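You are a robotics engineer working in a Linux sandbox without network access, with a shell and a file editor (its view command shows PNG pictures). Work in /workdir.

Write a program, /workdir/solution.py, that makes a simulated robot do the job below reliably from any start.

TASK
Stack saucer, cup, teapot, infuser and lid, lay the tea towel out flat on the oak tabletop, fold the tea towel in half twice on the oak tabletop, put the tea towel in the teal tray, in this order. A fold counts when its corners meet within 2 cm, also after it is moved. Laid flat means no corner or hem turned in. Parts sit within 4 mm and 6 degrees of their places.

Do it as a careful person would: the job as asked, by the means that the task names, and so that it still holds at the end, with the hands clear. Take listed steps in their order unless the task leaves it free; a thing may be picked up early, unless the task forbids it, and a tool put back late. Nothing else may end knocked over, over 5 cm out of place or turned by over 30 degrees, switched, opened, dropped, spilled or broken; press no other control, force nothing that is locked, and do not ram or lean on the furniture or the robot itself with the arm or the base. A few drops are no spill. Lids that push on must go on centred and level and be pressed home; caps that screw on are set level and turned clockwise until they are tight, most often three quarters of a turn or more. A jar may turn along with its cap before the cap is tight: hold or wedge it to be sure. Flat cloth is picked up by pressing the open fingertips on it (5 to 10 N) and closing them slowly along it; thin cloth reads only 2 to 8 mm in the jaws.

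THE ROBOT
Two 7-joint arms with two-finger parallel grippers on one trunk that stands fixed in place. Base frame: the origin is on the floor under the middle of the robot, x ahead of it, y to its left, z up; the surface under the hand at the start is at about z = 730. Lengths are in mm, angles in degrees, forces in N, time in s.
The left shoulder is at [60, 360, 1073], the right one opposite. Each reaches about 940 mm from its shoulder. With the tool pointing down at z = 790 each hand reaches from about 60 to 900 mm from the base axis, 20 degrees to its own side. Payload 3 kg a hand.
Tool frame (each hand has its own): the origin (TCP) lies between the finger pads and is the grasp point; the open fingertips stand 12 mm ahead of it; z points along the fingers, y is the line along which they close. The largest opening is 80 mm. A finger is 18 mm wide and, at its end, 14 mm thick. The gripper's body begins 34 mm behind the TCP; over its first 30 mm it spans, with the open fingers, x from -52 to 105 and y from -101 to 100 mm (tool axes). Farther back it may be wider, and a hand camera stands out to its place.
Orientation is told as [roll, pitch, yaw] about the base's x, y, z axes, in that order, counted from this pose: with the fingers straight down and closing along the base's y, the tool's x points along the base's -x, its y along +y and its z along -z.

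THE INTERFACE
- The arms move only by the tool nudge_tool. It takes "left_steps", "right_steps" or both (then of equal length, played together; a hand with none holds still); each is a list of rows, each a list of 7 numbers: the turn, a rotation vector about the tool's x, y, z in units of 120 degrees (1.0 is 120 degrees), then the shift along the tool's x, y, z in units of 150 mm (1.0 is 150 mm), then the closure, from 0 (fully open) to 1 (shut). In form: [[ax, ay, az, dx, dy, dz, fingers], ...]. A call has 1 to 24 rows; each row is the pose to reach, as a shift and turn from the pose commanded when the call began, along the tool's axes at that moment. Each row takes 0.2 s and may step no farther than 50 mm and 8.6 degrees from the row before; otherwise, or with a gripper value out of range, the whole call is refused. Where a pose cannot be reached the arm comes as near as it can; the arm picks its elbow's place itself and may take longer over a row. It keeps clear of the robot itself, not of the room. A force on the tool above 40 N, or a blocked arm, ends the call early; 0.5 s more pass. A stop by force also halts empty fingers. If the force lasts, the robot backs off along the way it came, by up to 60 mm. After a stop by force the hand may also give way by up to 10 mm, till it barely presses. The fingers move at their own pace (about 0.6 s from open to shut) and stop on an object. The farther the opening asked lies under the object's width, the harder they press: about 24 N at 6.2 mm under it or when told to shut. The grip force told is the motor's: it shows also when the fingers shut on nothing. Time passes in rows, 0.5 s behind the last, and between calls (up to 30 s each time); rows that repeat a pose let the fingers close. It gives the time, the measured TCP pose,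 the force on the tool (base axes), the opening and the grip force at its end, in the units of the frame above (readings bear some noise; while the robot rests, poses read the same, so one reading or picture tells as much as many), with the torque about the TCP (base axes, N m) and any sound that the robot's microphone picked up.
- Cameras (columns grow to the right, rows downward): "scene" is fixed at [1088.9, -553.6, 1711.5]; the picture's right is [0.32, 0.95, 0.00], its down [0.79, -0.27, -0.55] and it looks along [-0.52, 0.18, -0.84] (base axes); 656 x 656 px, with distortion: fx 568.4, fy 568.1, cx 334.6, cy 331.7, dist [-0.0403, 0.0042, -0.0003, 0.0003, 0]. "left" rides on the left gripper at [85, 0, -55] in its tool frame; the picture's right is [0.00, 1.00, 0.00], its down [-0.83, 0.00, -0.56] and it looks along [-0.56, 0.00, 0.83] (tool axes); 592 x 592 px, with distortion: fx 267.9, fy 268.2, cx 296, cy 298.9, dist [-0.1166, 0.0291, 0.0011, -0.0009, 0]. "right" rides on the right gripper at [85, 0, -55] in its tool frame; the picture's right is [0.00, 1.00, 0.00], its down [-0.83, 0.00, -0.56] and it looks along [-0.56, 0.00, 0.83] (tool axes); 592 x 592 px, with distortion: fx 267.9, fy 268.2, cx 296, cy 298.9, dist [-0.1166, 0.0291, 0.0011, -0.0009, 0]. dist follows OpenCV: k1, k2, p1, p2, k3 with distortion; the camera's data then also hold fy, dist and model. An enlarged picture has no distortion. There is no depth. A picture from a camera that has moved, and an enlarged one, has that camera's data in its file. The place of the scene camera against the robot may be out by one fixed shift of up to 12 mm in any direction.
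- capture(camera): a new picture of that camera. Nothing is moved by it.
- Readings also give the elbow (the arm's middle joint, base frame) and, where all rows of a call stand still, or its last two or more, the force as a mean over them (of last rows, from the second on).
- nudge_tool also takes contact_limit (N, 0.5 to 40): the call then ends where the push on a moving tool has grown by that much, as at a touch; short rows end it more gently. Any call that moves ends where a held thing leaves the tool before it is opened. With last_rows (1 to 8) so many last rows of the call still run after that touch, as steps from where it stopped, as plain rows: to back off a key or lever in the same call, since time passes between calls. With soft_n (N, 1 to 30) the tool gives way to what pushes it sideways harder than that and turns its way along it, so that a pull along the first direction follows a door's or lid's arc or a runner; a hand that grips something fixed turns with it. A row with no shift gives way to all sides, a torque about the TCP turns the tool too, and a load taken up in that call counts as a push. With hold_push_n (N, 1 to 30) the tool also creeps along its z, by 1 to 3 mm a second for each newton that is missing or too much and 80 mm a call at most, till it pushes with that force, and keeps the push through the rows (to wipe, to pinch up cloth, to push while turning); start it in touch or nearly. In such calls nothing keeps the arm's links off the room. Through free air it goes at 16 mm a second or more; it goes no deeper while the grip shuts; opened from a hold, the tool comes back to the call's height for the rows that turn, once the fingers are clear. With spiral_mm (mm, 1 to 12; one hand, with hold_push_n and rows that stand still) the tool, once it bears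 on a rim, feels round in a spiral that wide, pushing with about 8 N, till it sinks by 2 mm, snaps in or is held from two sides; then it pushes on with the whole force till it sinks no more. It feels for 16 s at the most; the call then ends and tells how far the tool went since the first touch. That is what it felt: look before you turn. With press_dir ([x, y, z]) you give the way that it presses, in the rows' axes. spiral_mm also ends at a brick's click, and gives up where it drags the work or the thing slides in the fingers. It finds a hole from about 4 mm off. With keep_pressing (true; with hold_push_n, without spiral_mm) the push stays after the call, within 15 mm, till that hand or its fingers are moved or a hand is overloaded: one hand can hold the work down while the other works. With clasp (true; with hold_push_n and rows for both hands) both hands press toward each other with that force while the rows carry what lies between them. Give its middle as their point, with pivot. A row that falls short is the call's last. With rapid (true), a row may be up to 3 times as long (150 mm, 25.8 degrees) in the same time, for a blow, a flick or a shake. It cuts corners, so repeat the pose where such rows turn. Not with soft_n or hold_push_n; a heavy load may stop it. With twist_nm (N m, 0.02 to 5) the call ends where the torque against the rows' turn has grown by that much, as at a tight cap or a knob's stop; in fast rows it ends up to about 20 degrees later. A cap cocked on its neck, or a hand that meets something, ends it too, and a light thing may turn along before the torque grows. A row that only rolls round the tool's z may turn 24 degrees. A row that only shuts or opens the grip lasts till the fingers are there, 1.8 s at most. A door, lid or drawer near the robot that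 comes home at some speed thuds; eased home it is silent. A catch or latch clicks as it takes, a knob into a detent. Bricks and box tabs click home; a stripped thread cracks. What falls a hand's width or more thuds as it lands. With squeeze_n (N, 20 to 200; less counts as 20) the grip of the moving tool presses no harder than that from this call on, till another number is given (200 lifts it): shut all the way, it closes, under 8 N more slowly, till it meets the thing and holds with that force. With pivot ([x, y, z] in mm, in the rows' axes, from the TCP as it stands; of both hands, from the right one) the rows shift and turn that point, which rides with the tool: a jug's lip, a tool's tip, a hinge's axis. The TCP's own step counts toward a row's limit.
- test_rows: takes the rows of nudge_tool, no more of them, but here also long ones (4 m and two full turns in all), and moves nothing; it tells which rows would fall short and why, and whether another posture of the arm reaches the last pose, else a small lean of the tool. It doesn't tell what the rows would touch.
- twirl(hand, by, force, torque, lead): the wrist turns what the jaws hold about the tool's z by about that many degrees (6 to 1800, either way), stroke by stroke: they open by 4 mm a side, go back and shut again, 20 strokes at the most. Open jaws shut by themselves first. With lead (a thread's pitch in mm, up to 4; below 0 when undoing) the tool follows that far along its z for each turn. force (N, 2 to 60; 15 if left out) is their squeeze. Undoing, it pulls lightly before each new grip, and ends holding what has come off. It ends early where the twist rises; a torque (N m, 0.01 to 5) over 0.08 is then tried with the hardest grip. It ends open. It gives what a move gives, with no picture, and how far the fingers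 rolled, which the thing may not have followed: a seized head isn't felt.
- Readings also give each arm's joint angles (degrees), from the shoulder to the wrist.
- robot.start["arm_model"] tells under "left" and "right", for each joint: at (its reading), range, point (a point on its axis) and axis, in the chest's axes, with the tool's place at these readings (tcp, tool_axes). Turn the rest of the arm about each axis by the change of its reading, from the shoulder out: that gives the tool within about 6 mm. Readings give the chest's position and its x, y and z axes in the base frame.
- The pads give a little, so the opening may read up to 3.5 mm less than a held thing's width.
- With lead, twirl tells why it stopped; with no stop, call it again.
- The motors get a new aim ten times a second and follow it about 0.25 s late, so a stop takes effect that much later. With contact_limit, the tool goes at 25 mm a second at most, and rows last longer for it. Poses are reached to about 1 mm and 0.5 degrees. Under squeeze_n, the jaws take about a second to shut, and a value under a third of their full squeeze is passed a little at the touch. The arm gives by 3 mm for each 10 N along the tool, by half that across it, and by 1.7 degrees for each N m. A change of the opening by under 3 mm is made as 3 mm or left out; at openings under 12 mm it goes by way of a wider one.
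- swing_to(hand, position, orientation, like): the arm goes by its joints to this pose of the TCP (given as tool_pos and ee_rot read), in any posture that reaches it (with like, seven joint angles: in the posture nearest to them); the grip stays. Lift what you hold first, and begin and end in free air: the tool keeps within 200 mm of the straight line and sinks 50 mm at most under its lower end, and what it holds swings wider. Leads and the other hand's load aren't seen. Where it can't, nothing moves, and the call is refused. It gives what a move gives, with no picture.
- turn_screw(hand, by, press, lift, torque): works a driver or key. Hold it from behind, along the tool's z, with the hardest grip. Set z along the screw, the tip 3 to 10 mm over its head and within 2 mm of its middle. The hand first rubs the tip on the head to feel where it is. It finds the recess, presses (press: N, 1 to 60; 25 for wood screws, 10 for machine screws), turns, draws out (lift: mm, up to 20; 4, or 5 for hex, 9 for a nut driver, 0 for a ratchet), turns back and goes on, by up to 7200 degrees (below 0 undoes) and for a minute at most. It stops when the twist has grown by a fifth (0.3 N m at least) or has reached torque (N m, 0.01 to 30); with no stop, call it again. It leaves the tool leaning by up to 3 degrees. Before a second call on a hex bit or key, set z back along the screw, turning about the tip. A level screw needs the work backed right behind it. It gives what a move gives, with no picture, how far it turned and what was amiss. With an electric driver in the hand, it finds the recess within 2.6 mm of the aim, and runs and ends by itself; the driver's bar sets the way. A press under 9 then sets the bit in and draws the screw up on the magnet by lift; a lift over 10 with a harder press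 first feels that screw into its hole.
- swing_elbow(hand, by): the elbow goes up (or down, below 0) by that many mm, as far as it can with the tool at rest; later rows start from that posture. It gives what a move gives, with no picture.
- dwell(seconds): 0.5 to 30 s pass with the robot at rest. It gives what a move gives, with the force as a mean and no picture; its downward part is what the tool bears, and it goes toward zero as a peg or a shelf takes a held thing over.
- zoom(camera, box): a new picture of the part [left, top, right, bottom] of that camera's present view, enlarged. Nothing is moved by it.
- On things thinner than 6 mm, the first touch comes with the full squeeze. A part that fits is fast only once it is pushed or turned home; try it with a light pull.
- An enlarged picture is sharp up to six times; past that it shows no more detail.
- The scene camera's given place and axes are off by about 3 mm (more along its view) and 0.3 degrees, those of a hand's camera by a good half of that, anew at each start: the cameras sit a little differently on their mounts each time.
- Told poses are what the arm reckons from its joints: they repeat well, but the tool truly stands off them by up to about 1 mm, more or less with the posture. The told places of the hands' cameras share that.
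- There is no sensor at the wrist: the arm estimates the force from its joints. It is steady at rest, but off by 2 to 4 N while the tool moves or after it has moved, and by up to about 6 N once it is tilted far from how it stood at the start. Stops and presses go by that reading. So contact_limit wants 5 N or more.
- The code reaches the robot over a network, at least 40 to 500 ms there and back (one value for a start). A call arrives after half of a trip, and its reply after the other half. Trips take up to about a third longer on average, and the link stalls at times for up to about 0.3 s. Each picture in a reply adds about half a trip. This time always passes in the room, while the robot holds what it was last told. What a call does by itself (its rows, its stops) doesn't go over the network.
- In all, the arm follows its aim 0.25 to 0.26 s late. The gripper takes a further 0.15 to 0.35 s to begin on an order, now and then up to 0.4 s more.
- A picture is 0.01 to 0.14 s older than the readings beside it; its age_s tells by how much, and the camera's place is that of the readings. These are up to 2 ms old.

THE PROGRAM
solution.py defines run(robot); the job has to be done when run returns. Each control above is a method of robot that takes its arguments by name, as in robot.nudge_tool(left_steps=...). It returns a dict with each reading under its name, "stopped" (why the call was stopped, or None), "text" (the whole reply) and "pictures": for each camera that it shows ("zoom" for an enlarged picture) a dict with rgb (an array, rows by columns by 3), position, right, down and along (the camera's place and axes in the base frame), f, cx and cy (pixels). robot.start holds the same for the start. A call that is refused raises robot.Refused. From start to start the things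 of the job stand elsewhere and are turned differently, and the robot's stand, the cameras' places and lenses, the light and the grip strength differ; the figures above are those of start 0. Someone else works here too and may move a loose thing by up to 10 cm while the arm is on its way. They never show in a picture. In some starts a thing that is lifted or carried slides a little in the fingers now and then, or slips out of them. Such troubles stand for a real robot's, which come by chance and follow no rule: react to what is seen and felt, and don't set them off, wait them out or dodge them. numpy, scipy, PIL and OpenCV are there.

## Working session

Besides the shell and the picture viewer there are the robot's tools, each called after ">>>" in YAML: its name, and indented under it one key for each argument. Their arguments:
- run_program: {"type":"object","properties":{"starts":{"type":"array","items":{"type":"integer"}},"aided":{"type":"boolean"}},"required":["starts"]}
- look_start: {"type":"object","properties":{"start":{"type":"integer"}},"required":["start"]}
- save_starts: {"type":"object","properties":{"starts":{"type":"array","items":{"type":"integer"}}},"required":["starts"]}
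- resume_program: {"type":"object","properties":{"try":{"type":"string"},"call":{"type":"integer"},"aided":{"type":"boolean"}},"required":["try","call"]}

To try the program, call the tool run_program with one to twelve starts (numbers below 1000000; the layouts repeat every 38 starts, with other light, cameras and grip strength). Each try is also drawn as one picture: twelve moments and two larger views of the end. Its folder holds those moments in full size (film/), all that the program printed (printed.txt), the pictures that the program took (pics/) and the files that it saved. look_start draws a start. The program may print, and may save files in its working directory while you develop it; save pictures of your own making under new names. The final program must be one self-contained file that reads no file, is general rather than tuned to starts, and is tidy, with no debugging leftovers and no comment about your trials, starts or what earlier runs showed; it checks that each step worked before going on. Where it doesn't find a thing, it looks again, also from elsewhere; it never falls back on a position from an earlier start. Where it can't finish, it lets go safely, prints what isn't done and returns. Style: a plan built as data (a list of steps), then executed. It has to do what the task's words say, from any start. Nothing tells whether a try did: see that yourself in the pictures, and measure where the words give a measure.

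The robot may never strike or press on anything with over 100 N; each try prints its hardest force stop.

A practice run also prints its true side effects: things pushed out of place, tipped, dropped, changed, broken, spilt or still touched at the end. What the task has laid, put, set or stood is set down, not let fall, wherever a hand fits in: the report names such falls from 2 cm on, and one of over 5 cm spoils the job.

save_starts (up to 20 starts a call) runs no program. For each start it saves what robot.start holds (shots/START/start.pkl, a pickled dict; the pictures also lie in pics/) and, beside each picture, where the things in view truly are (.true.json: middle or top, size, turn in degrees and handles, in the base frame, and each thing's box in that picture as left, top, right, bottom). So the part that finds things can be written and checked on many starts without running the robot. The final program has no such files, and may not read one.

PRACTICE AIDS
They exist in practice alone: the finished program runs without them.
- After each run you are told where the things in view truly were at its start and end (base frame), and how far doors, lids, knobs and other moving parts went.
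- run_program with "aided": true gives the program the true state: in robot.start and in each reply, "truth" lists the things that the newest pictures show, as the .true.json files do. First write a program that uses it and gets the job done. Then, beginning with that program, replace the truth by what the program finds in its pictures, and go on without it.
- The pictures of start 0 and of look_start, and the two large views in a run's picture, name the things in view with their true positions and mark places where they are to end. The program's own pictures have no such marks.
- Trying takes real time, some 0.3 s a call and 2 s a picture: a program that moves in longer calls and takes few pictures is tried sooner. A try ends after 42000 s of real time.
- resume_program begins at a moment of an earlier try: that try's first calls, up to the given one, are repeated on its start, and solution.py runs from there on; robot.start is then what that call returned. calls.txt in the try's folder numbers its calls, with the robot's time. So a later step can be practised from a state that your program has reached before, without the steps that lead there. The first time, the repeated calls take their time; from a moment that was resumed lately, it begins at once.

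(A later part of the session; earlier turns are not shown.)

```bash
cd /workdir; grep -nE "zoom|capture" runs/081_start620/log.txt | cut -c1-60; cat /tmp/full.py; grep -E "^#(2[0-9]|3[0-3]) " runs/081_start620/log.txt | cut -c1-330
```

```text
3:#5 capture left real=1 
5:#7 capture left real=1 
52:#29 capture right real=1 
63:#38 capture right real=1 
65:#40 capture right real=1 
71:#44 capture right real=1 
72:#45 zoom right real=1 
76:#49 zoom right real=1 
import sys,cv2,numpy as np
cols,size,run=int(sys.argv[1]),int(sys.argv[2]),sys.argv[3]; ims=[]
for n in sys.argv[4:]:
    im=cv2.resize(cv2.imread('/workdir/runs/%s/shots/%03d.png'%(run,int(n))),(size,size),interpolation=cv2.INTER_AREA); cv2.putText(im,n,(4,16),0,0.5,(0,0,255),1); ims.append(im)
ims+=[np.zeros_like(ims[0])]*(-len(ims)%cols)
cv2.imwrite('/workdir/view/a.png',np.vstack([np.hstack(ims[i:i+cols]) for i in range(0,len(ims),cols)]))
#20 nudge_tool L[4] [693.8, 89.3, 821.8] [-0.2, -13.3, -132.6] F[-0.8, 0.1, -2.9] w6.2/6 t=537.5 real=5 
#21 nudge_tool R[1] [594.8, -15.1, 804.2] [0.1, -5.8, 47.8] F[-1.15, -0.97, 0.06] w75.8/0 t=538.3 real=2 
#22 nudge_tool R[4] [595.1, -14.8, 749.4] [0.1, -5.9, 47.8] F[-0.7, -0.7, 1.5] w75.8/0 t=539.7 real=4 
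#23 nudge_tool R[20] [596.3, -14.4, 745.6] [-0.1, -5.9, 47.8] F[-0.51, -1.48, 8.4] w17.5/3 q[23,44,9,108,-12,22,-8] t=547.3 real=25 
#24 nudge_tool R[1] [596.3, -14.4, 745.6] [-0.1, -5.9, 47.8] F[1.15, -2.04, 8.76] w17.5/2 t=548.1 real=3 
#25 nudge_tool R[2] [595.2, -15.5, 757.8] [0.0, -5.6, 47.8] F[-1.2, -2.0, 1.0] w17.0/0 t=549.3 real=4 
#26 nudge_tool R[1] [595.3, -15.3, 758.0] [-0.1, -5.7, 47.8] F[-1.2, -2.0, 0.95] w17.0/0 t=550.1 real=2 
#27 nudge_tool R[5] [596.1, -14.5, 758.1] [-0.1, -5.6, 47.8] F[-1.12, -2.0, 0.97] w5.0/4 t=557.0 real=20 
#28 nudge_tool L[5] [700.6, 99.6, 881.1] [0.1, -9.2, -132.5] F[0.9, 0.1, -2.3] w6.2/6 R[5] [594.9, -15.4, 881.2] [0.2, -9.1, 47.7] F[0.2, -2.5, 0.3] w5.0/4 t=558.6 real=6 
#29 capture right real=1 
#30 nudge_tool L[21] [584.6, 44.3, 811.8] [-32.0, -9.0, -42.3] F[0.7, 0.0, -1.7] w6.0/5 q[4,38,22,110,30,42,-46] R[21] [694.5, -66.3, 811.8] [20.5, -5.7, 134.0] F[-1.4, 0.7, 0.4] w5.0/4 q[12,64,25,57,-23,84,-101] t=563.6 real=19 
#31 nudge_tool L[4] [639.6, 98.7, 756.6] [-19.8, -9.1, -43.5] F[0.7, 0.0, -0.7] w6.0/5 R[4] [748.9, -11.5, 757.4] [-1.5, -3.0, 134.9] F[-1.4, -0.2, 1.4] w4.0/37 t=565.8 real=9 
#32 nudge_tool L[1] [639.4, 98.4, 758.0] [-19.8, -9.2, -43.5] F[0.73, -0.13, -1.56] w24.0/0 R[1] [748.9, -11.5, 757.5] [-1.5, -3.0, 134.9] F[-1.24, -0.05, 1.06] w24.0/0 t=567.7 real=6 
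#33 nudge_tool L[6] [671.0, 129.9, 845.5] [0.2, -9.2, -45.0] F[0.2, -2.6, 0.4] w24.0/0 R[6] [780.3, 20.4, 845.3] [-15.2, -4.5, 135.9] F[-0.3, -1.1, 1.4] w24.0/0 t=569.7 real=6 
```

```bash
cd /workdir; python /tmp/full.py 3 520 081_start620 29 38 44 45 49
```

```text
(no output)
```

View /workdir/view/a.png

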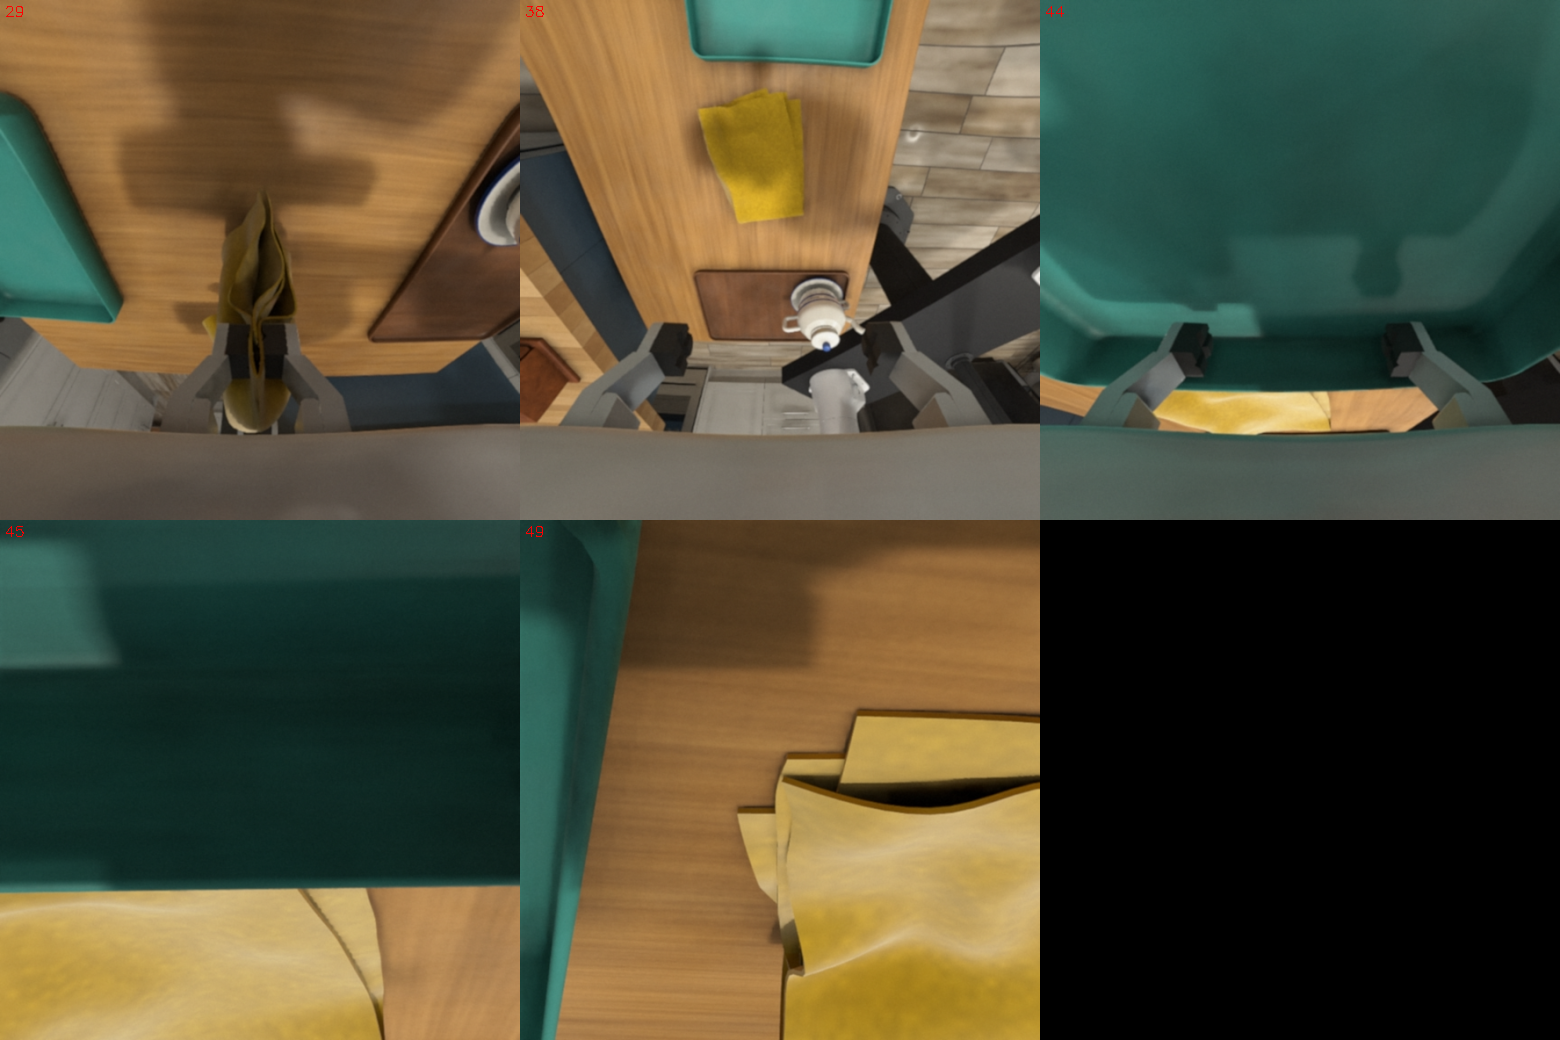

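```bash
cd /workdir; cat dev/e45.py; cat dev/e47.py; ls runs | tail -12; for r in 076 077 078 079 080; do echo == $r; grep -E "^   > (MISS|TRY|VAR|pinch)" runs/${r}_*/log.txt | cut -c1-150 | head -24; done
```

```text
RUN = int(re.search(r'(\d+)_start', os.getcwd()).group(1))
def run(robot):
    try:
        job = Job(robot); JOB.append(job); setup(job); rig = job.rig
        rig.gap = dict(left=54.0, right=54.0)
        poses = {h: (rig.aim[h][0] - UP * 60.0, rig.aim[h][1]) for h in HANDS}
        C0 = np.array(truth(rig, 'tea towel')['own_corners'], float); C = C0.mean(0)
        hem, cre = sorted(HANDS, key=lambda h: norm(poses[h][0] - C))
        job.crease = heading(poses[cre][0] - poses[hem][0]); line0 = heading(poses['right'][0] - poses['left'][0])
        def snap(what):
            rig.capture(hem); C = np.array(truth(rig, 'tea towel')['own_corners'], float); L = Frame(rig.pose(hem)[0], job.crease).local(C)
            log('   > RES', what, NCALL[0], str(L.round().astype(int).tolist()).replace(' ', ''), [(rig.width(h), rig.reading[h + '_finger_force']) for h in (hem, cre)], rig.pose(hem)[0][2])
        h, grip = [(70.0, TWO_LAYERS), (90.0, TWO_LAYERS), (70.0, replace(TWO_LAYERS, narrow=14.0)), (70.0, replace(TWO_LAYERS, rise=7.0))][(RUN - 78) % 4]
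        note('VARIANT', h, grip)
        pinch(job, {cre: poses[cre]}, TWO_LAYERS)
        p = rig.aim[cre][0]; toward = -bearing(job.crease)
        rig.play([{cre: (p + UP * h + toward * (180.0 - np.sqrt(180.0 ** 2 - h ** 2)),)}], step=20.0, persist=2)
        pinch(job, {hem: poses[hem]}, grip); snap('shut')
        q = rig.aim[hem][0]
        for up in (25.0, 60.0, 150.0):
            rig.play([{cre: (p + UP * up,), hem: (q + UP * up,)}, {hem: ()}], step=20.0, persist=2); snap('up %d' % up)
        pull = 3.0; path = fold_path(120.0, 85.0)
        for tilt in (60.0, 35.0, 60.0):
            try: lay, tilt = plan_fold(job, SECOND_FOLD.size[0], path, partial(boarding_cost, job), tilt)
            except Stuck: note('NOWAY', tilt); continue
            line = rig.aim["right"][0] - rig.aim["left"][0]
            lift = {hand: (p + unit(line) * side * pull / 2, yaw) for side, (hand, (p, yaw)) in zip((-1, 1), raised(job, HANDS, 155.0).items())}
            *stages, tipping = lay.stages(norm(line) + pull, path); pull = 0.0
            def report(what):
                C = np.array(truth(rig, 'tea towel')['own_corners'], float); L = Frame(C.mean(0), lay.onward()).local(C)
                bot = (C0 - C0.mean(0)) @ bearing(line0 - 90.0 * lay.side) > 0; outer = (np.arange(4) < 2) == (C0[:2, 2].sum() > C0[2:, 2].sum())
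                idx = [np.flatnonzero((bot == b) & (outer == o))[0] for b, o in ((1, 1), (1, 0), (0, 0), (0, 1))]
                log('   > LAY', what, tilt, int(lay.side), 'u', (L[idx, 0] - L[idx[2], 0]).round(), 'v', (L[idx, 1] - L[idx[2], 1]).round(), 'z', (L[idx, 2] - L[idx[2], 2]).round(), 'sp', int(norm(C[:, None] - C).max()), [rig.width(h) for h in HANDS])
            convey(job, [lift] + stages, 28.0, tilt * lay.side)
            rig.capture('scene'); report('down')
    except Exception:
        import traceback; log(traceback.format_exc())

RUN = int(re.search(r'(\d+)_start', os.getcwd()).group(1))
def run(robot):
    try:
        job = Job(robot); JOB.append(job); setup(job); rig = job.rig
        rig.gap = dict(left=54.0, right=54.0)
        poses = {h: (rig.aim[h][0] - UP * 60.0, rig.aim[h][1]) for h in HANDS}
        C0 = np.array(truth(rig, 'tea towel')['own_corners'], float); C = C0.mean(0)
        hem, cre = sorted(HANDS, key=lambda h: norm(poses[h][0] - C))
        job.crease = heading(poses[cre][0] - poses[hem][0]); F = Frame(poses[hem][0], job.crease)
        def state():
            L = F.local(np.array(truth(rig, 'tea towel')['own_corners'], float))[:, 1]
            return 'O%4d%4d I%4d%4d' % tuple(np.round(L[[0, 1, 3, 2]]))
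        def tall(hand, pose, gap, narrow, rise, snap=False):
            s = [state()]
            bear(job, [hand], 9.0, narrow); s.append(state())
            rig.settle(hand); p = rig.aim[hand][0]
            rig.play([{hand: (p + UP * (rise + 0.3 * np.clip(rig.force(hand)[2], 0, 9)),), 'rows': 3}]); rig.settle(hand); z = rig.aim[hand][0][2] - p[2]
            rig.play([{hand: (p + UP * rise,)}, {hand: (None, None, 5.3), 'rows': 3}, {hand: ()}], persist=2); s.append(state() + ' w%.1f/%d' % (rig.width(hand), rig.reading[hand + '_finger_force']))
            rig.play([{hand: (None, None, 0.0)}, {hand: ()}], persist=2); s.append(state() + ' w%.1f/%d' % (rig.width(hand), rig.reading[hand + '_finger_force']))
            if snap: rig.capture(hand)
            log('   > RES', hand[0], gap, narrow, rise, 'up %.1f' % (rig.pose(hand)[0][2] - p[2]), '#%d' % NCALL[0], ' | '.join(s))
        touch_down(job, {cre: poses[cre]}, 76.0); tall(cre, poses[cre], 76.0, 18.0, 11.0, True)
        p = rig.aim[cre][0]; h = 60.0
        rig.play([{cre: (p + UP * h - F.u * 12.0,)}], step=20.0, persist=2)
        V = [(76, 18, 13, 0), (76, 18, 13, 3.5), (76, 18, 8, -3.5), (66, 16, 11, 0), (66, 16, 11, -3.5), (46, 20, 5, 3.5), (54, 20, 8, 3.5), (76, 18, 13, -3.5)]
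        for gap, narrow, rise, off in V:
            L = F.local(np.array(truth(rig, 'tea towel')['own_corners'], float))
            pose = (poses[hem][0] + F.v * (L[:, 1].mean() + off), poses[hem][1])
            touch_down(job, {hem: pose}, float(gap)); tall(hem, pose, float(gap), float(narrow), float(rise), True)
            rig.play([{hem: (None, None, float(narrow))}]); rig.play([{hem: (pose[0] + UP * 5.0,)}])
            bear(job, [hem], 9.0, 80.0); rig.play([{hem: (pose[0] + UP * 30.0,)}])
    except Exception:
        import traceback; log(traceback.format_exc())
072_start623
072_start634
072_start640
073_start620
074_start620
075_start620
076_start620
077_start620
078_start620
079_start620
080_start620
081_start620
== 076
   > MISS before [[-3,-138,5],[-1,135,1],[3,139,1],[2,-137,1]] f1 [7,6] max 277 top 13 w [] t 491.5
   > pinch 1.50 ((2.20 29.50)) TRUE[[-146,-173,6],[-167,102,1],[-164,105,1],[-146,-170,1]] 0.48
   > pinch 1.50 ((4.50 32.60)) TRUE[[-142,-149,6],[-161,75,2],[-157,86,1],[-140,-148,1]] 0.37
   > MISS hem [[3,-115,6],[-6,109,2],[-1,121,1],[5,-115,1]] f1 [5,12] max 235 top 86 w [2.2, 4.5] t 517.3
   > MISS pressed [[10,-2,1],[14,-10,1],[-13,3,2],[-11,10,1]] f1 [25,30] max 32 top 32 w [] t 629.3
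   > MISS pressed [[10,-2,1],[14,-10,1],[-13,2,2],[-11,10,1]] f1 [24,30] max 32 top 33 w [] t 636.6
   > MISS pressed [[10,-3,1],[14,-9,1],[-12,3,2],[-11,9,1]] f1 [24,29] max 30 top 27 w [] t 644.0
== 077
   > pinch 1.50 ((2.20 36.70)) TRUE[[-156,-168,6],[-168,103,1],[-165,104,1],[-154,-164,1]] 0.46
== 078
   > VARIANT 70.00 Grip(push=9.0, gap=54.0, narrow=20.0, rise=3.5, shut=(5.3, 2.3), least=3.3, most=inf)
   > pinch 5.30 ((5.20 10.60)) TRUE[[-162,-168,5],[-172,105,1],[-168,110,1],[-158,-165,1]] 0.48
   > pinch 5.30 ((6.00 2.80)) TRUE[[-156,-149,6],[-160,88,1],[-157,92,1],[-153,-147,1]] 0.39
   > pinch 2.30 ((4.80 13.90)) TRUE[[-156,-149,6],[-160,88,1],[-157,92,1],[-153,-147,1]] 0.39
== 079
   > pinch 0.00 ((2.50 37.00)) TRUE[[-152,-169,6],[-168,106,1],[-166,110,1],[-151,-166,1]] 0.47
   > MISS ridge [[-2,-136,4],[0,132,2],[2,137,1],[0,-133,1]] f1 [4,5] max 273 top 94 w [2.5] t 532.0
   > pinch 5.30 ((6.50 6.10)) TRUE[[-148,-151,4],[-158,73,3],[-157,89,1],[-146,-148,1]] 0.35
   > MISS pinched [[116,-1,4],[-107,-1,3],[-123,1,1],[114,1,1]] f1 [4,16] max 239 top 94 w [2.5, 6.5] t 545.4
   > MISS hang [[4,15,28],[-1,-8,38],[-4,-9,15],[1,2,20]] f1 [15,23] max 28 top 163 w [2.5, 6.5] t 547.0
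   > MISS down [[6,-2,1],[15,-4,11],[-12,1,2],[-9,6,1]] f1 [17,29] max 29 top 33 w [2.2, 6.2] t 553.7
   > MISS fold [[7,-2,1],[13,-4,4],[-11,1,2],[-8,5,1]] f1 [16,24] max 24 top 24 w [] t 572.1
== 080
```

```bash
cd /workdir; cat dev/core.py
```

```text
import re
import time
from contextlib import suppress
from dataclasses import dataclass, replace
from functools import partial
from itertools import combinations, product

import cv2
import numpy as np
from scipy import ndimage, optimize
from scipy.spatial.transform import Rotation

HANDS = ("left", "right")
TABLE_Z = 730.0
UP = np.array([0.0, 0.0, 1.0])
TOOL_DOWN = np.diag([-1.0, 1.0, -1.0])
SHOULDER = {"left": np.array([60.0, 360.0, 1073.0]), "right": np.array([60.0, -360.0, 1073.0])}
CAMERA_AT = np.array([85.0, 0.0, -55.0])
CAMERA_AXES = np.array([[0.0, 1.0, 0.0], [-0.8281, 0.0, -0.5606], [-0.5606, 0.0, 0.8281]])
TIP = 12.0
OPEN = 80.0
HAND_BODY = np.array([(x, y, z) for x in (-35, 35) for y in (-101, -50, 0, 50, 101) for z in (-34, -100)]
                     + [(x, y, z) for x in (-52, 70, 105) for y in (-22, 22) for z in (-34, -85)]
                     + [(55 * np.cos(a), 55 * np.sin(a), z) for a in np.arange(8) * np.pi / 4 for z in (-140, -210)])
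BALLS = np.array([50.0, 50.0, 42.0, 55.0, 62.0, 65.0, 60.0, 60.0, 65.0, 70.0, 105.0])
WRIST, ELBOW = 5, 8
LEANS = np.array(sorted(np.arange(-36.0, 66.0, 4.0), key=abs))
EASY_POSTURE = [-30.0, -42.0, -20.0, 148.0, -14.0, 70.0, 12.0]
IMPOSSIBLE = 1e4


# ---------------------------------------------------------------- geometry

def norm(v):
    return np.linalg.norm(v, axis=-1)


def unit(v):
    v = np.asarray(v, float)
    return v / np.maximum(norm(v), 1e-9)[..., None]


def wrap(angle, period=360.0):
    return (angle + period / 2) % period - period / 2


def heading(v):
    return np.degrees(np.arctan2(v[..., 1], v[..., 0]))


def bearing(angle):
    angle = np.radians(angle)
    return np.stack([np.cos(angle), np.sin(angle), 0.0 * angle], -1)


def lacking(value, wanted, scale=10.0):
    """A cost that grows as a value falls short of what is wanted."""
    return (np.maximum(wanted - value, 0.0) / scale) ** 2


def ramp(x, low, high):
    return np.clip((x - low) / (high - low), 0.0, 1.0)


def at_height(p, z):
    return np.asarray(p, float) * [1.0, 1.0, 0.0] + UP * z


def turn(axis, angle):
    x, y, z = unit(axis)
    cross = np.array([[0.0, -z, y], [z, 0.0, -x], [-y, x, 0.0]])
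    return np.eye(3) + np.sin(np.radians(angle)) * cross + (1 - np.cos(np.radians(angle))) * cross @ cross


def tipped(axis):
    """The shortest turn that takes the vertical to this axis."""
    return turn((-axis[1], axis[0], 0.0), np.degrees(np.arccos(np.clip(axis[2], -1, 1))))


def angle_between(a, b):
    return float(np.degrees(Rotation.from_matrix(a.T @ b).magnitude()))


def tool_axes(yaw, lean=0.0, toward=None):
    """Fingers down at this yaw, then leant so that they point toward the given heading."""
    toward = yaw if toward is None else toward
    return turn(bearing(toward - 90), lean) @ turn(UP, yaw) @ TOOL_DOWN


def yaw_of(axes):
    """The yaw that tool_axes was given for these axes."""
    return heading(tipped(-axes[:, 2]).T @ axes[:, 1]) - 90.0


def other(hand):
    return "left" if hand == "right" else "right"


def azimuth(hand, p):
    return heading(p - SHOULDER[hand])


def wrist_roll(hand, p, yaw):
    """How far the last joint stands from the middle of its range at this yaw (it ends at 164)."""
    return wrap(yaw - azimuth(hand, p) - (45.0 if hand == "right" else -45.0))


def wrist_centre(hand, p, pointing):
    """Where the arm's wrist is when the fingers point this way at p."""
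    forearm = unit(bearing(azimuth(hand, p - 207.0 * pointing)) - 0.3 * UP)
    return p - 207.0 * pointing - 88.0 * unit(forearm - pointing * np.sum(forearm * pointing, -1, keepdims=True))


def spare_reach(hand, p, pointing=-UP):
    """How far the arm is from being fully stretched or fully bent."""
    distance = norm(wrist_centre(hand, p, pointing) - SHOULDER[hand])
    return np.minimum(distance - 228.0, 712.0 - distance)


def strain(hand, p, axes):
    """A cost that grows as a pose nears the limits of the arm and is huge beyond them."""
    spare = (spare_reach(hand, p, axes[:, 2]) / 40.0, (160.0 - abs(wrist_roll(hand, p, yaw_of(axes)))) / 30.0)
    return sum(30.0 * lacking(x, 1.0, 1.0) + (x < 0) * IMPOSSIBLE for x in spare)


def pointing_for_reach(hand, p, aside=0.0):
    """The way the tool points at p with the least lean along the arm, and whether it reaches at all."""
    p, leans = p[..., None, :], np.radians(LEANS)[:, None]
    pointings = unit(bearing(azimuth(hand, p)) * np.sin(leans) - UP * np.cos(leans) + (aside * np.ones(3))[..., None, :])
    spare = np.minimum(spare_reach(hand, p, pointings), 10.0)
    return np.take_along_axis(pointings, np.argmax(spare, -1)[..., None, None], -2)[..., 0, :], spare.max(-1) > 5.0


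def leant_for_reach(hand, p, yaw, aside=0.0):
    return tipped(-pointing_for_reach(hand, p, aside)[0]) @ tool_axes(yaw)


def tool_sides(pointing, yaw):
    """The ways from a tool's axis to its camera and along which it closes."""
    across = unit(np.cross(bearing(yaw), pointing))
    return np.cross(across, pointing), across


def arm_balls(hand, p, pointing, yaw):
    """The middles of balls, with the radii BALLS, that cover the arm from the gripper to the shoulder.

    The wrist's housing stands out to the arm's left.
    """
    shoulder, wrist = SHOULDER[hand], wrist_centre(hand, p, pointing)
    outward, distance = unit(wrist - shoulder), np.clip(norm(wrist - shoulder), 100.0, 718.0)[..., None]
    along = (326.0 ** 2 - 393.0 ** 2 + distance ** 2) / (2 * distance)
    elbow = shoulder + outward * along + unit(UP - outward * outward[..., 2:]) * np.sqrt(326.0 ** 2 - along ** 2)
    body, (camera, across) = p - 66.0 * pointing, tool_sides(pointing, yaw)
    forearm = np.linspace(wrist + 25.0 * unit(np.cross(UP, outward)), elbow, 4)
    return np.stack(np.broadcast_arrays(body - 62.0 * across, body + 62.0 * across, body + 70.0 * camera, p - 130.0 * pointing,
                                        p - 207.0 * pointing, *forearm, (elbow + shoulder) / 2, shoulder), -2)


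def wrist_bend(hand, balls):
    """How far the tool is bent down from the forearm's axis. Bent up, the wrist may flip over on its way back."""
    outward = bearing(azimuth(hand, balls[..., 3, :]))
    forearm, tool = (np.degrees(np.arctan2(np.sum(v * outward, -1), -v[..., 2]))
                     for v in (balls[..., WRIST, :] - balls[..., ELBOW, :], balls[..., 3, :] - balls[..., 4, :]))
    return forearm - tool - 12.0


def chatter_cost(hand, p, pointing=-UP):
    """With its wrist close to the shoulder, an arm is folded up and chatters as it presses."""
    distance = norm((p - 207.0 * pointing - SHOULDER[hand])[..., :2])
    return 60.0 * ramp(485.0 - distance, 0.0, 40.0) + lacking(distance, 450.0, 6.0) + (distance < 375.0) * IMPOSSIBLE


def posed_balls(hand, p, axes):
    return arm_balls(hand, p, axes[:, 2], yaw_of(axes))


def arm_gap(first, second):
    """How far the balls of two arms stay apart; a single point stands for a shoulder."""
    radii = BALLS[:, None] + BALLS[-second.shape[-2]:]
    return (norm(first[..., :, None, :] - second[..., None, :, :]) - radii).min((-1, -2))


def crowding(first, second):
    """A cost that grows as the two arms near each other."""
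    gap = arm_gap(first, second)
    return lacking(gap, 100.0, 12.0) + lacking(gap, 40.0, 3.0) + (gap < 5.0) * IMPOSSIBLE


def column_cost(balls):
    """A cost that grows as a hand nears the columns that the arms stand on."""
    hand = balls[..., :5, :]
    room = np.min([norm((hand - top)[..., :2]) - BALLS[:5] for top in SHOULDER.values()], 0)
    return lacking(np.maximum(room, hand[..., 2] - 1050.0).min(-1), 125.0, 3.0)


def hand_points(p, axes, gap):
    """Points on the outside of the fingers, the gripper, its camera and the wrist."""
    fingers = [(x, side * (gap / 2 + y), z) for x in (-9, 9) for side in (-1, 1)
               for y, z in ((0, TIP), (14, TIP), (22, -15))]
    return p + np.vstack([fingers, HAND_BODY]) @ axes.T


# ---------------------------------------------------------------- cameras

class View:
    """A picture with its camera model. A hand's camera is given the opening of its fingers.

    tones holds redness, yellowness and brightness, all logarithmic so that shade changes only the last.
    """

    def __init__(self, picture, gap=None):
        self.rgb = np.asarray(picture["rgb"])
        self.origin = np.asarray(picture["position"], float)
        self.axes = np.array([picture["right"], picture["down"], picture["along"]], float)
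        self.focal = np.array([picture["f"], picture.get("fy") or picture["f"]], float)
        self.centre = np.array([picture["cx"], picture["cy"]], float)
        dist = picture.get("dist")
        self.dist = np.zeros(5) if dist is None else np.asarray(dist, float)
        self.gap = gap
        r, g, b = np.moveaxis(np.log(cv2.GaussianBlur(self.rgb.astype(np.float32), (0, 0), 0.7) + 4.0), -1, 0)
        self.tones = np.stack([r - g, g - b, (r + g + b) / 3], -1)

    def distort(self, xy):
        k1, k2, p1, p2, k3 = self.dist
        x, y = xy[..., 0], xy[..., 1]
        r2 = np.minimum(x * x + y * y, 6.0)
        k = 1 + r2 * (k1 + r2 * (k2 + r2 * k3))
        return np.stack([x * k + 2 * p1 * x * y + p2 * (r2 + 2 * x * x),
                         y * k + p1 * (r2 + 2 * y * y) + 2 * p2 * x * y], -1)

    def slopes(self, points):
        local = (np.asarray(points, float) - self.origin) @ self.axes.T
        return local[..., :2] / np.maximum(local[..., 2:], 1e-3)

    def project(self, points):
        return self.distort(self.slopes(points)) * self.focal + self.centre

    def sample(self, image, points):
        """The image's values at these points, and which of them lie in the picture clear of the hand."""
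        xy = self.slopes(points)
        pixels = self.distort(xy) * self.focal + self.centre
        seen = np.all((pixels >= 1) & (pixels <= np.array(self.rgb.shape[1::-1]) - 2), -1)
        if self.gap is not None:
            across, down = np.abs(xy[..., 0]), xy[..., 1]
            beside = across * (100.0 - 45.0 * np.clip(down - 0.3, 0, 1)) - self.gap / 2
            seen &= (down < 0.2) | ((down < 0.72) & ((beside < -3.0) | (beside > 22.0 + 45.0 * (down - 0.2))))
        flat = np.clip(pixels, -9, 9999).reshape(-1, 2).astype(np.float32)
        padded = np.resize(flat, (len(flat) // 1024 + 1, 1024, 2))
        values = cv2.remap(image, padded, None, cv2.INTER_LINEAR, borderMode=cv2.BORDER_REPLICATE)
        return values.reshape(-1, *image.shape[2:])[:len(flat)].reshape(seen.shape + image.shape[2:]), seen


# ---------------------------------------------------------------- motion

class Rig:
    """The robot, driven by absolute poses in the base frame."""

    def __init__(self, robot):
        self.robot = robot
        self.reading = robot.start
        self.aim = {hand: self.pose(hand) for hand in HANDS}
        self.gap = {hand: self.width(hand) if self.width(hand) > 10 else 0.0 for hand in HANDS}
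        self.cast = {}

    def call(self, control, **arguments):
        reply = getattr(self.robot, control)(**arguments)
        if "left_tool_pos" in reply:
            self.reading = reply
        return reply

    def pose(self, hand):
        rotation = Rotation.from_euler("xyz", self.reading[hand + "_ee_rot"], degrees=True)
        return np.array(self.reading[hand + "_tool_pos"], float), rotation.as_matrix() @ TOOL_DOWN

    def width(self, hand):
        return float(self.reading[hand + "_width"])

    def force(self, hand):
        return np.array(self.reading.get(hand + "_mean force", self.reading[hand + "_wrist_force"]), float)

    def view(self, camera, picture):
        view = View(picture, self.width(camera) if camera in HANDS else None)
        view.tones -= self.cast.get(camera, 0.0)
        return view

    def capture(self, camera):
        return self.view(camera, self.call("capture", camera=camera)["pictures"][camera])

    def zoom(self, hand, point, radius):
        """An enlarged picture of the hand's camera that shows so many mm round a point."""
        p, axes = self.pose(hand)
        lens = View(self.robot.start["pictures"][hand])
        local = CAMERA_AXES @ (axes.T @ (point - p) - CAMERA_AT)
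        half = float(np.clip(lens.focal[0] * radius * norm(local) / local[2] ** 2, 50, 290))
        middle = np.clip(lens.distort(local[:2] / local[2]) * lens.focal + lens.centre, half, lens.rgb.shape[0] - half)
        box = [int(x) for x in (*(middle - half), *(middle + half))]
        return self.view(hand, self.call("zoom", camera=hand, box=box)["pictures"]["zoom"])

    def samples(self, legs, step, swing):
        """Cuts legs ({hand: (position, axes, gap)}, None = as before) into rows that the arms may take."""
        hands = [hand for hand in HANDS if any(hand in leg for leg in legs)]
        now = {hand: (*self.aim[hand], self.gap[hand]) for hand in hands}
        rows = []
        for leg in legs:
            goal = {}
            for hand in hands:
                wanted = tuple(leg.get(hand, ())) + (None,) * 3
                goal[hand] = tuple(old if new is None else new for old, new in zip(now[hand], wanted))
            count = leg.get("rows", 1)
            for hand in hands:
                count = max(count, norm(goal[hand][0] - now[hand][0]) / step,
                            angle_between(now[hand][1], goal[hand][1]) / swing)
            count = int(np.ceil(count - 0.01))
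            for share in np.arange(1, count + 1) / max(count, 1):
                row = {}
                for hand in hands:
                    (p, axes, gap), (q, goal_axes, goal_gap) = now[hand], goal[hand]
                    spin = Rotation.from_matrix(axes.T @ goal_axes).as_rotvec()
                    row[hand] = (p + (q - p) * share, axes @ Rotation.from_rotvec(spin * share).as_matrix(),
                                 gap + (goal_gap - gap) * share)
                rows.append(row)
            now = goal
        return rows

    def steps(self, hand, rows):
        """A hand's rows as the robot takes them, with turns that go on past half a round."""
        (origin, base), spin, steps = self.aim[hand], np.zeros(3), []
        for p, axes, gap in (row[hand] for row in rows):
            short = Rotation.from_matrix(base.T @ axes).as_rotvec(degrees=True)
            spin = min(short, short - 360.0 * unit(short), key=lambda option: norm(option - spin))
            closure = np.clip(round(1 - gap / OPEN, 6), 0, 1)
            steps.append([float(v) for v in (*spin / 120.0, *base.T @ (p - origin) / 150.0, closure)])
        return steps

    def near(self, row, slack):
        """Whether the hands stand within so many mm of a row's poses, and a third as many degrees."""
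        return all(norm(self.pose(hand)[0] - p) < slack and angle_between(self.pose(hand)[1], axes) < slack / 3.0
                   for hand, (p, axes, _) in row.items())

    def play(self, legs, step=48.0, swing=8.4, persist=0, slack=15.0, **options):
        """Runs the legs and tells whether the hands got to their end.

        A call ends early where soft cloth shifts in the fingers as if it were lost, or where a row falls a little
        short; persist goes on so many times.
        """
        rows = self.samples(legs, step, swing)
        while rows:
            part, rows = rows[:21], rows[21:]
            reply = self.call("nudge_tool", **{hand + "_steps": self.steps(hand, part) for hand in part[0]}, **options)
            lost = re.search(r"row (\d+).*left the tool", reply["stopped"] or "")
            short = re.search(r"as far as the arm can: row (\d+)", reply["text"])
            exact = self.near(part[-1], 15.0) and not (reply["stopped"] or short or "hold_push_n" in options)
            for hand, (p, axes, gap) in part[-1].items():
                self.aim[hand], self.gap[hand] = (p, axes) if exact else self.pose(hand), gap
            if reply["stopped"] or not self.near(part[-1], slack):
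                done = min(int((lost or short or (0, 1))[1]), len(part))
                if not (persist and (lost or short and not reply["stopped"] and self.near(part[done - 1], 30.0))):
                    return False
                rows, persist = self.samples(part[done - bool(lost):] + rows, step, swing), persist - 1
        return True

    def shortfall(self, legs):
        """How badly the arms would miss these legs: the mm by which one row falls short, thrice unless it is the last."""
        gaps = [arm_gap(*(posed_balls(hand, *row.get(hand, self.aim[hand])[:2]) for hand in HANDS))
                for row in [{}] + self.samples(legs, 60.0, 30.0)]
        if min(gaps) < min(-5.0, gaps[0] - 3.0):
            return np.inf
        rows = self.samples(legs, 1500.0, 200.0)[:24]
        reply = self.call("test_rows", **{hand + "_steps": self.steps(hand, rows) for hand in rows[0]})
        misses = [re.match(r"row (\d+) .*?short by ([\d.]+)", str(reply[key])) for key in reply if "would fall short" in key]
        return sum((float(miss[2]) + 1.0) * (1 if int(miss[1]) == len(rows) else 3) if miss else np.inf for miss in misses)

    def can(self, legs):
        return self.shortfall(legs) == 0

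    def swing(self, hand, p, axes, posture):
        """Goes by the joints to a pose in free air, in the posture nearest to the given one, if there is a way."""
        orientation = Rotation.from_matrix(axes @ TOOL_DOWN).as_euler("xyz", degrees=True)
        try:
            self.call("swing_to", hand=hand, position=p.tolist(), orientation=orientation.tolist(), like=posture)
        except self.robot.Refused:
            return
        self.aim[hand] = self.pose(hand)

    def twisted(self, hand):
        """Whether the upper arm has turned about itself, or would as it passes the vertical, and so wound up the shoulder."""
        _, forward, roll = self.reading[hand + "_joint angles"][:3]
        return abs(roll) > 60.0 or (forward < 0.0 and abs(roll - EASY_POSTURE[2]) > 20.0)

    def unflip(self, hand):
        """Turns a wrist back that has flipped over, rising as it does so."""
        joints, (p, axes) = list(self.reading[hand + "_joint angles"]), self.aim[hand]
        if abs(joints[4]) > 110.0 and joints[5] < 0.0:
            joints[4:6], p = (0.0, 60.0), at_height(p, max(p[2], TABLE_Z + 330.0))
            self.swing(hand, p, leant_for_reach(hand, p, yaw_of(axes)), joints)

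    def raise_elbows(self, *hands):
        """Brings elbows that have drifted sideways back up, where the plans expect them."""
        for hand in hands:
            if norm(self.reading[hand + "_elbow"] - posed_balls(hand, *self.aim[hand])[ELBOW]) > 45.0:
                self.call("swing_elbow", hand=hand, by=120.0)

    def settle(self, *hands):
        """Lets the hands come to rest and counts further steps from where they truly are."""
        self.play([{hand: () for hand in hands}])
        for hand in hands:
            self.aim[hand] = self.pose(hand)

    def route(self, hand, start, goal, gap=None, parts=4):
        """Poses from start to goal that keep off the shoulder and turn the wrist the way its joint allows."""
        ends = [(norm(p[:2] - SHOULDER[hand][:2]), azimuth(hand, p), p[2], wrist_roll(hand, p, yaw_of(axes)),
                 *axes[:, 2]) for p, axes in (start, goal)]
        poses = []
        for radius, angle, z, roll, *pointing in np.linspace(*np.array(ends), parts + 1)[1:-1]:
            p = at_height(SHOULDER[hand] + bearing(angle) * radius, z)
            yaw = roll - wrist_roll(hand, p, 0.0)
            axes = tipped(-unit(pointing)) @ tool_axes(yaw)
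            poses.append((p, axes if spare_reach(hand, p, axes[:, 2]) > 4.0 else leant_for_reach(hand, p, yaw), gap))
        return poses + [(*goal, gap)]

    def move(self, hand, *poses, **options):
        return self.play([{hand: pose} for pose in poses], **options)
```

```bash
cd /workdir; grep -E "RES" runs/080_start620/log.txt | cut -c1-220; ls runs/080_start620/shots | grep png | tr '\n' ' '; python - <<'E'
import cv2,numpy as np,glob
fs=sorted(glob.glob('/workdir/runs/080_start620/shots/*.png'))[:7]+['/workdir/runs/081_start620/shots/029.png']
ims=[]
for f in fs:
    im=cv2.imread(f)[250:500,196:396]; im=cv2.resize(im,None,fx=2,fy=2,interpolation=cv2.INTER_CUBIC); im=np.clip(255*(im/255.)**0.7,0,255).astype(np.uint8); cv2.putText(im,f[-26:-22]+f[-7:-4],(4,16),0,0.5,(0,0,255),1); ims.append(im)
ims+=[np.zeros_like(ims[0])]*(-len(ims)%4)
cv2.imwrite('/workdir/view/a.png',np.vstack([np.hstack(ims[i:i+4]) for i in range(0,len(ims),4)]))
E
```

```text
   > RES l 76.0 18.0 11.0 up 11.7 #9 O-137 137 I-135 141 | O-137 135 I-135 140 | O-137 135 I-135 138 w6.5/4 | O-136 135 I-135 139 w4.0/36
   > RES r 76.0 18.0 13.0 up 13.8 #19 O-133 130 I-132 133 | O-108 107 I-105 110 | O-104 101 I-101 105 w7.0/11 | O-102 101 I-101 103 w5.5/37
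   > RES r 76.0 18.0 13.0 up 13.0 #32 O-133 131 I-131 132 | O-106 107 I-104 109 | O -99 101 I -96 103 w6.8/15 | O -99 101 I -96 103 w6.8/15
   > RES r 76.0 18.0 8.0 up 8.4 #45 O-130 135 I-126 137 | O-108 111 I-106 115 | O-105 100 I-104 104 w6.5/9 | O-105  97 I-103 102 w5.0/36
   > RES r 66.0 16.0 11.0 up 10.8 #58 O-131 133 I-127 136 | O-124 114 I-123 118 | O-126 110 I-126 120 w5.2/0 | O-126 107 I-126 120 w2.2/37
   > RES r 66.0 16.0 11.0 up 11.4 #72 O-126 134 I-119 140 | O-106 115 I-105 123 | O -97 107 I -98 124 w5.2/0 | O -97 107 I -97 124 w3.2/37
   > RES r 46.0 20.0 5.0 up 5.5 #86 O-123 132 I-110 146 | O-107 124 I -94 139 | O -99 119 I -85 139 w5.2/1 | O -99 119 I -85 139 w3.5/36
009.png 019.png 032.png 045.png 058.png 072.png 086.png 
```

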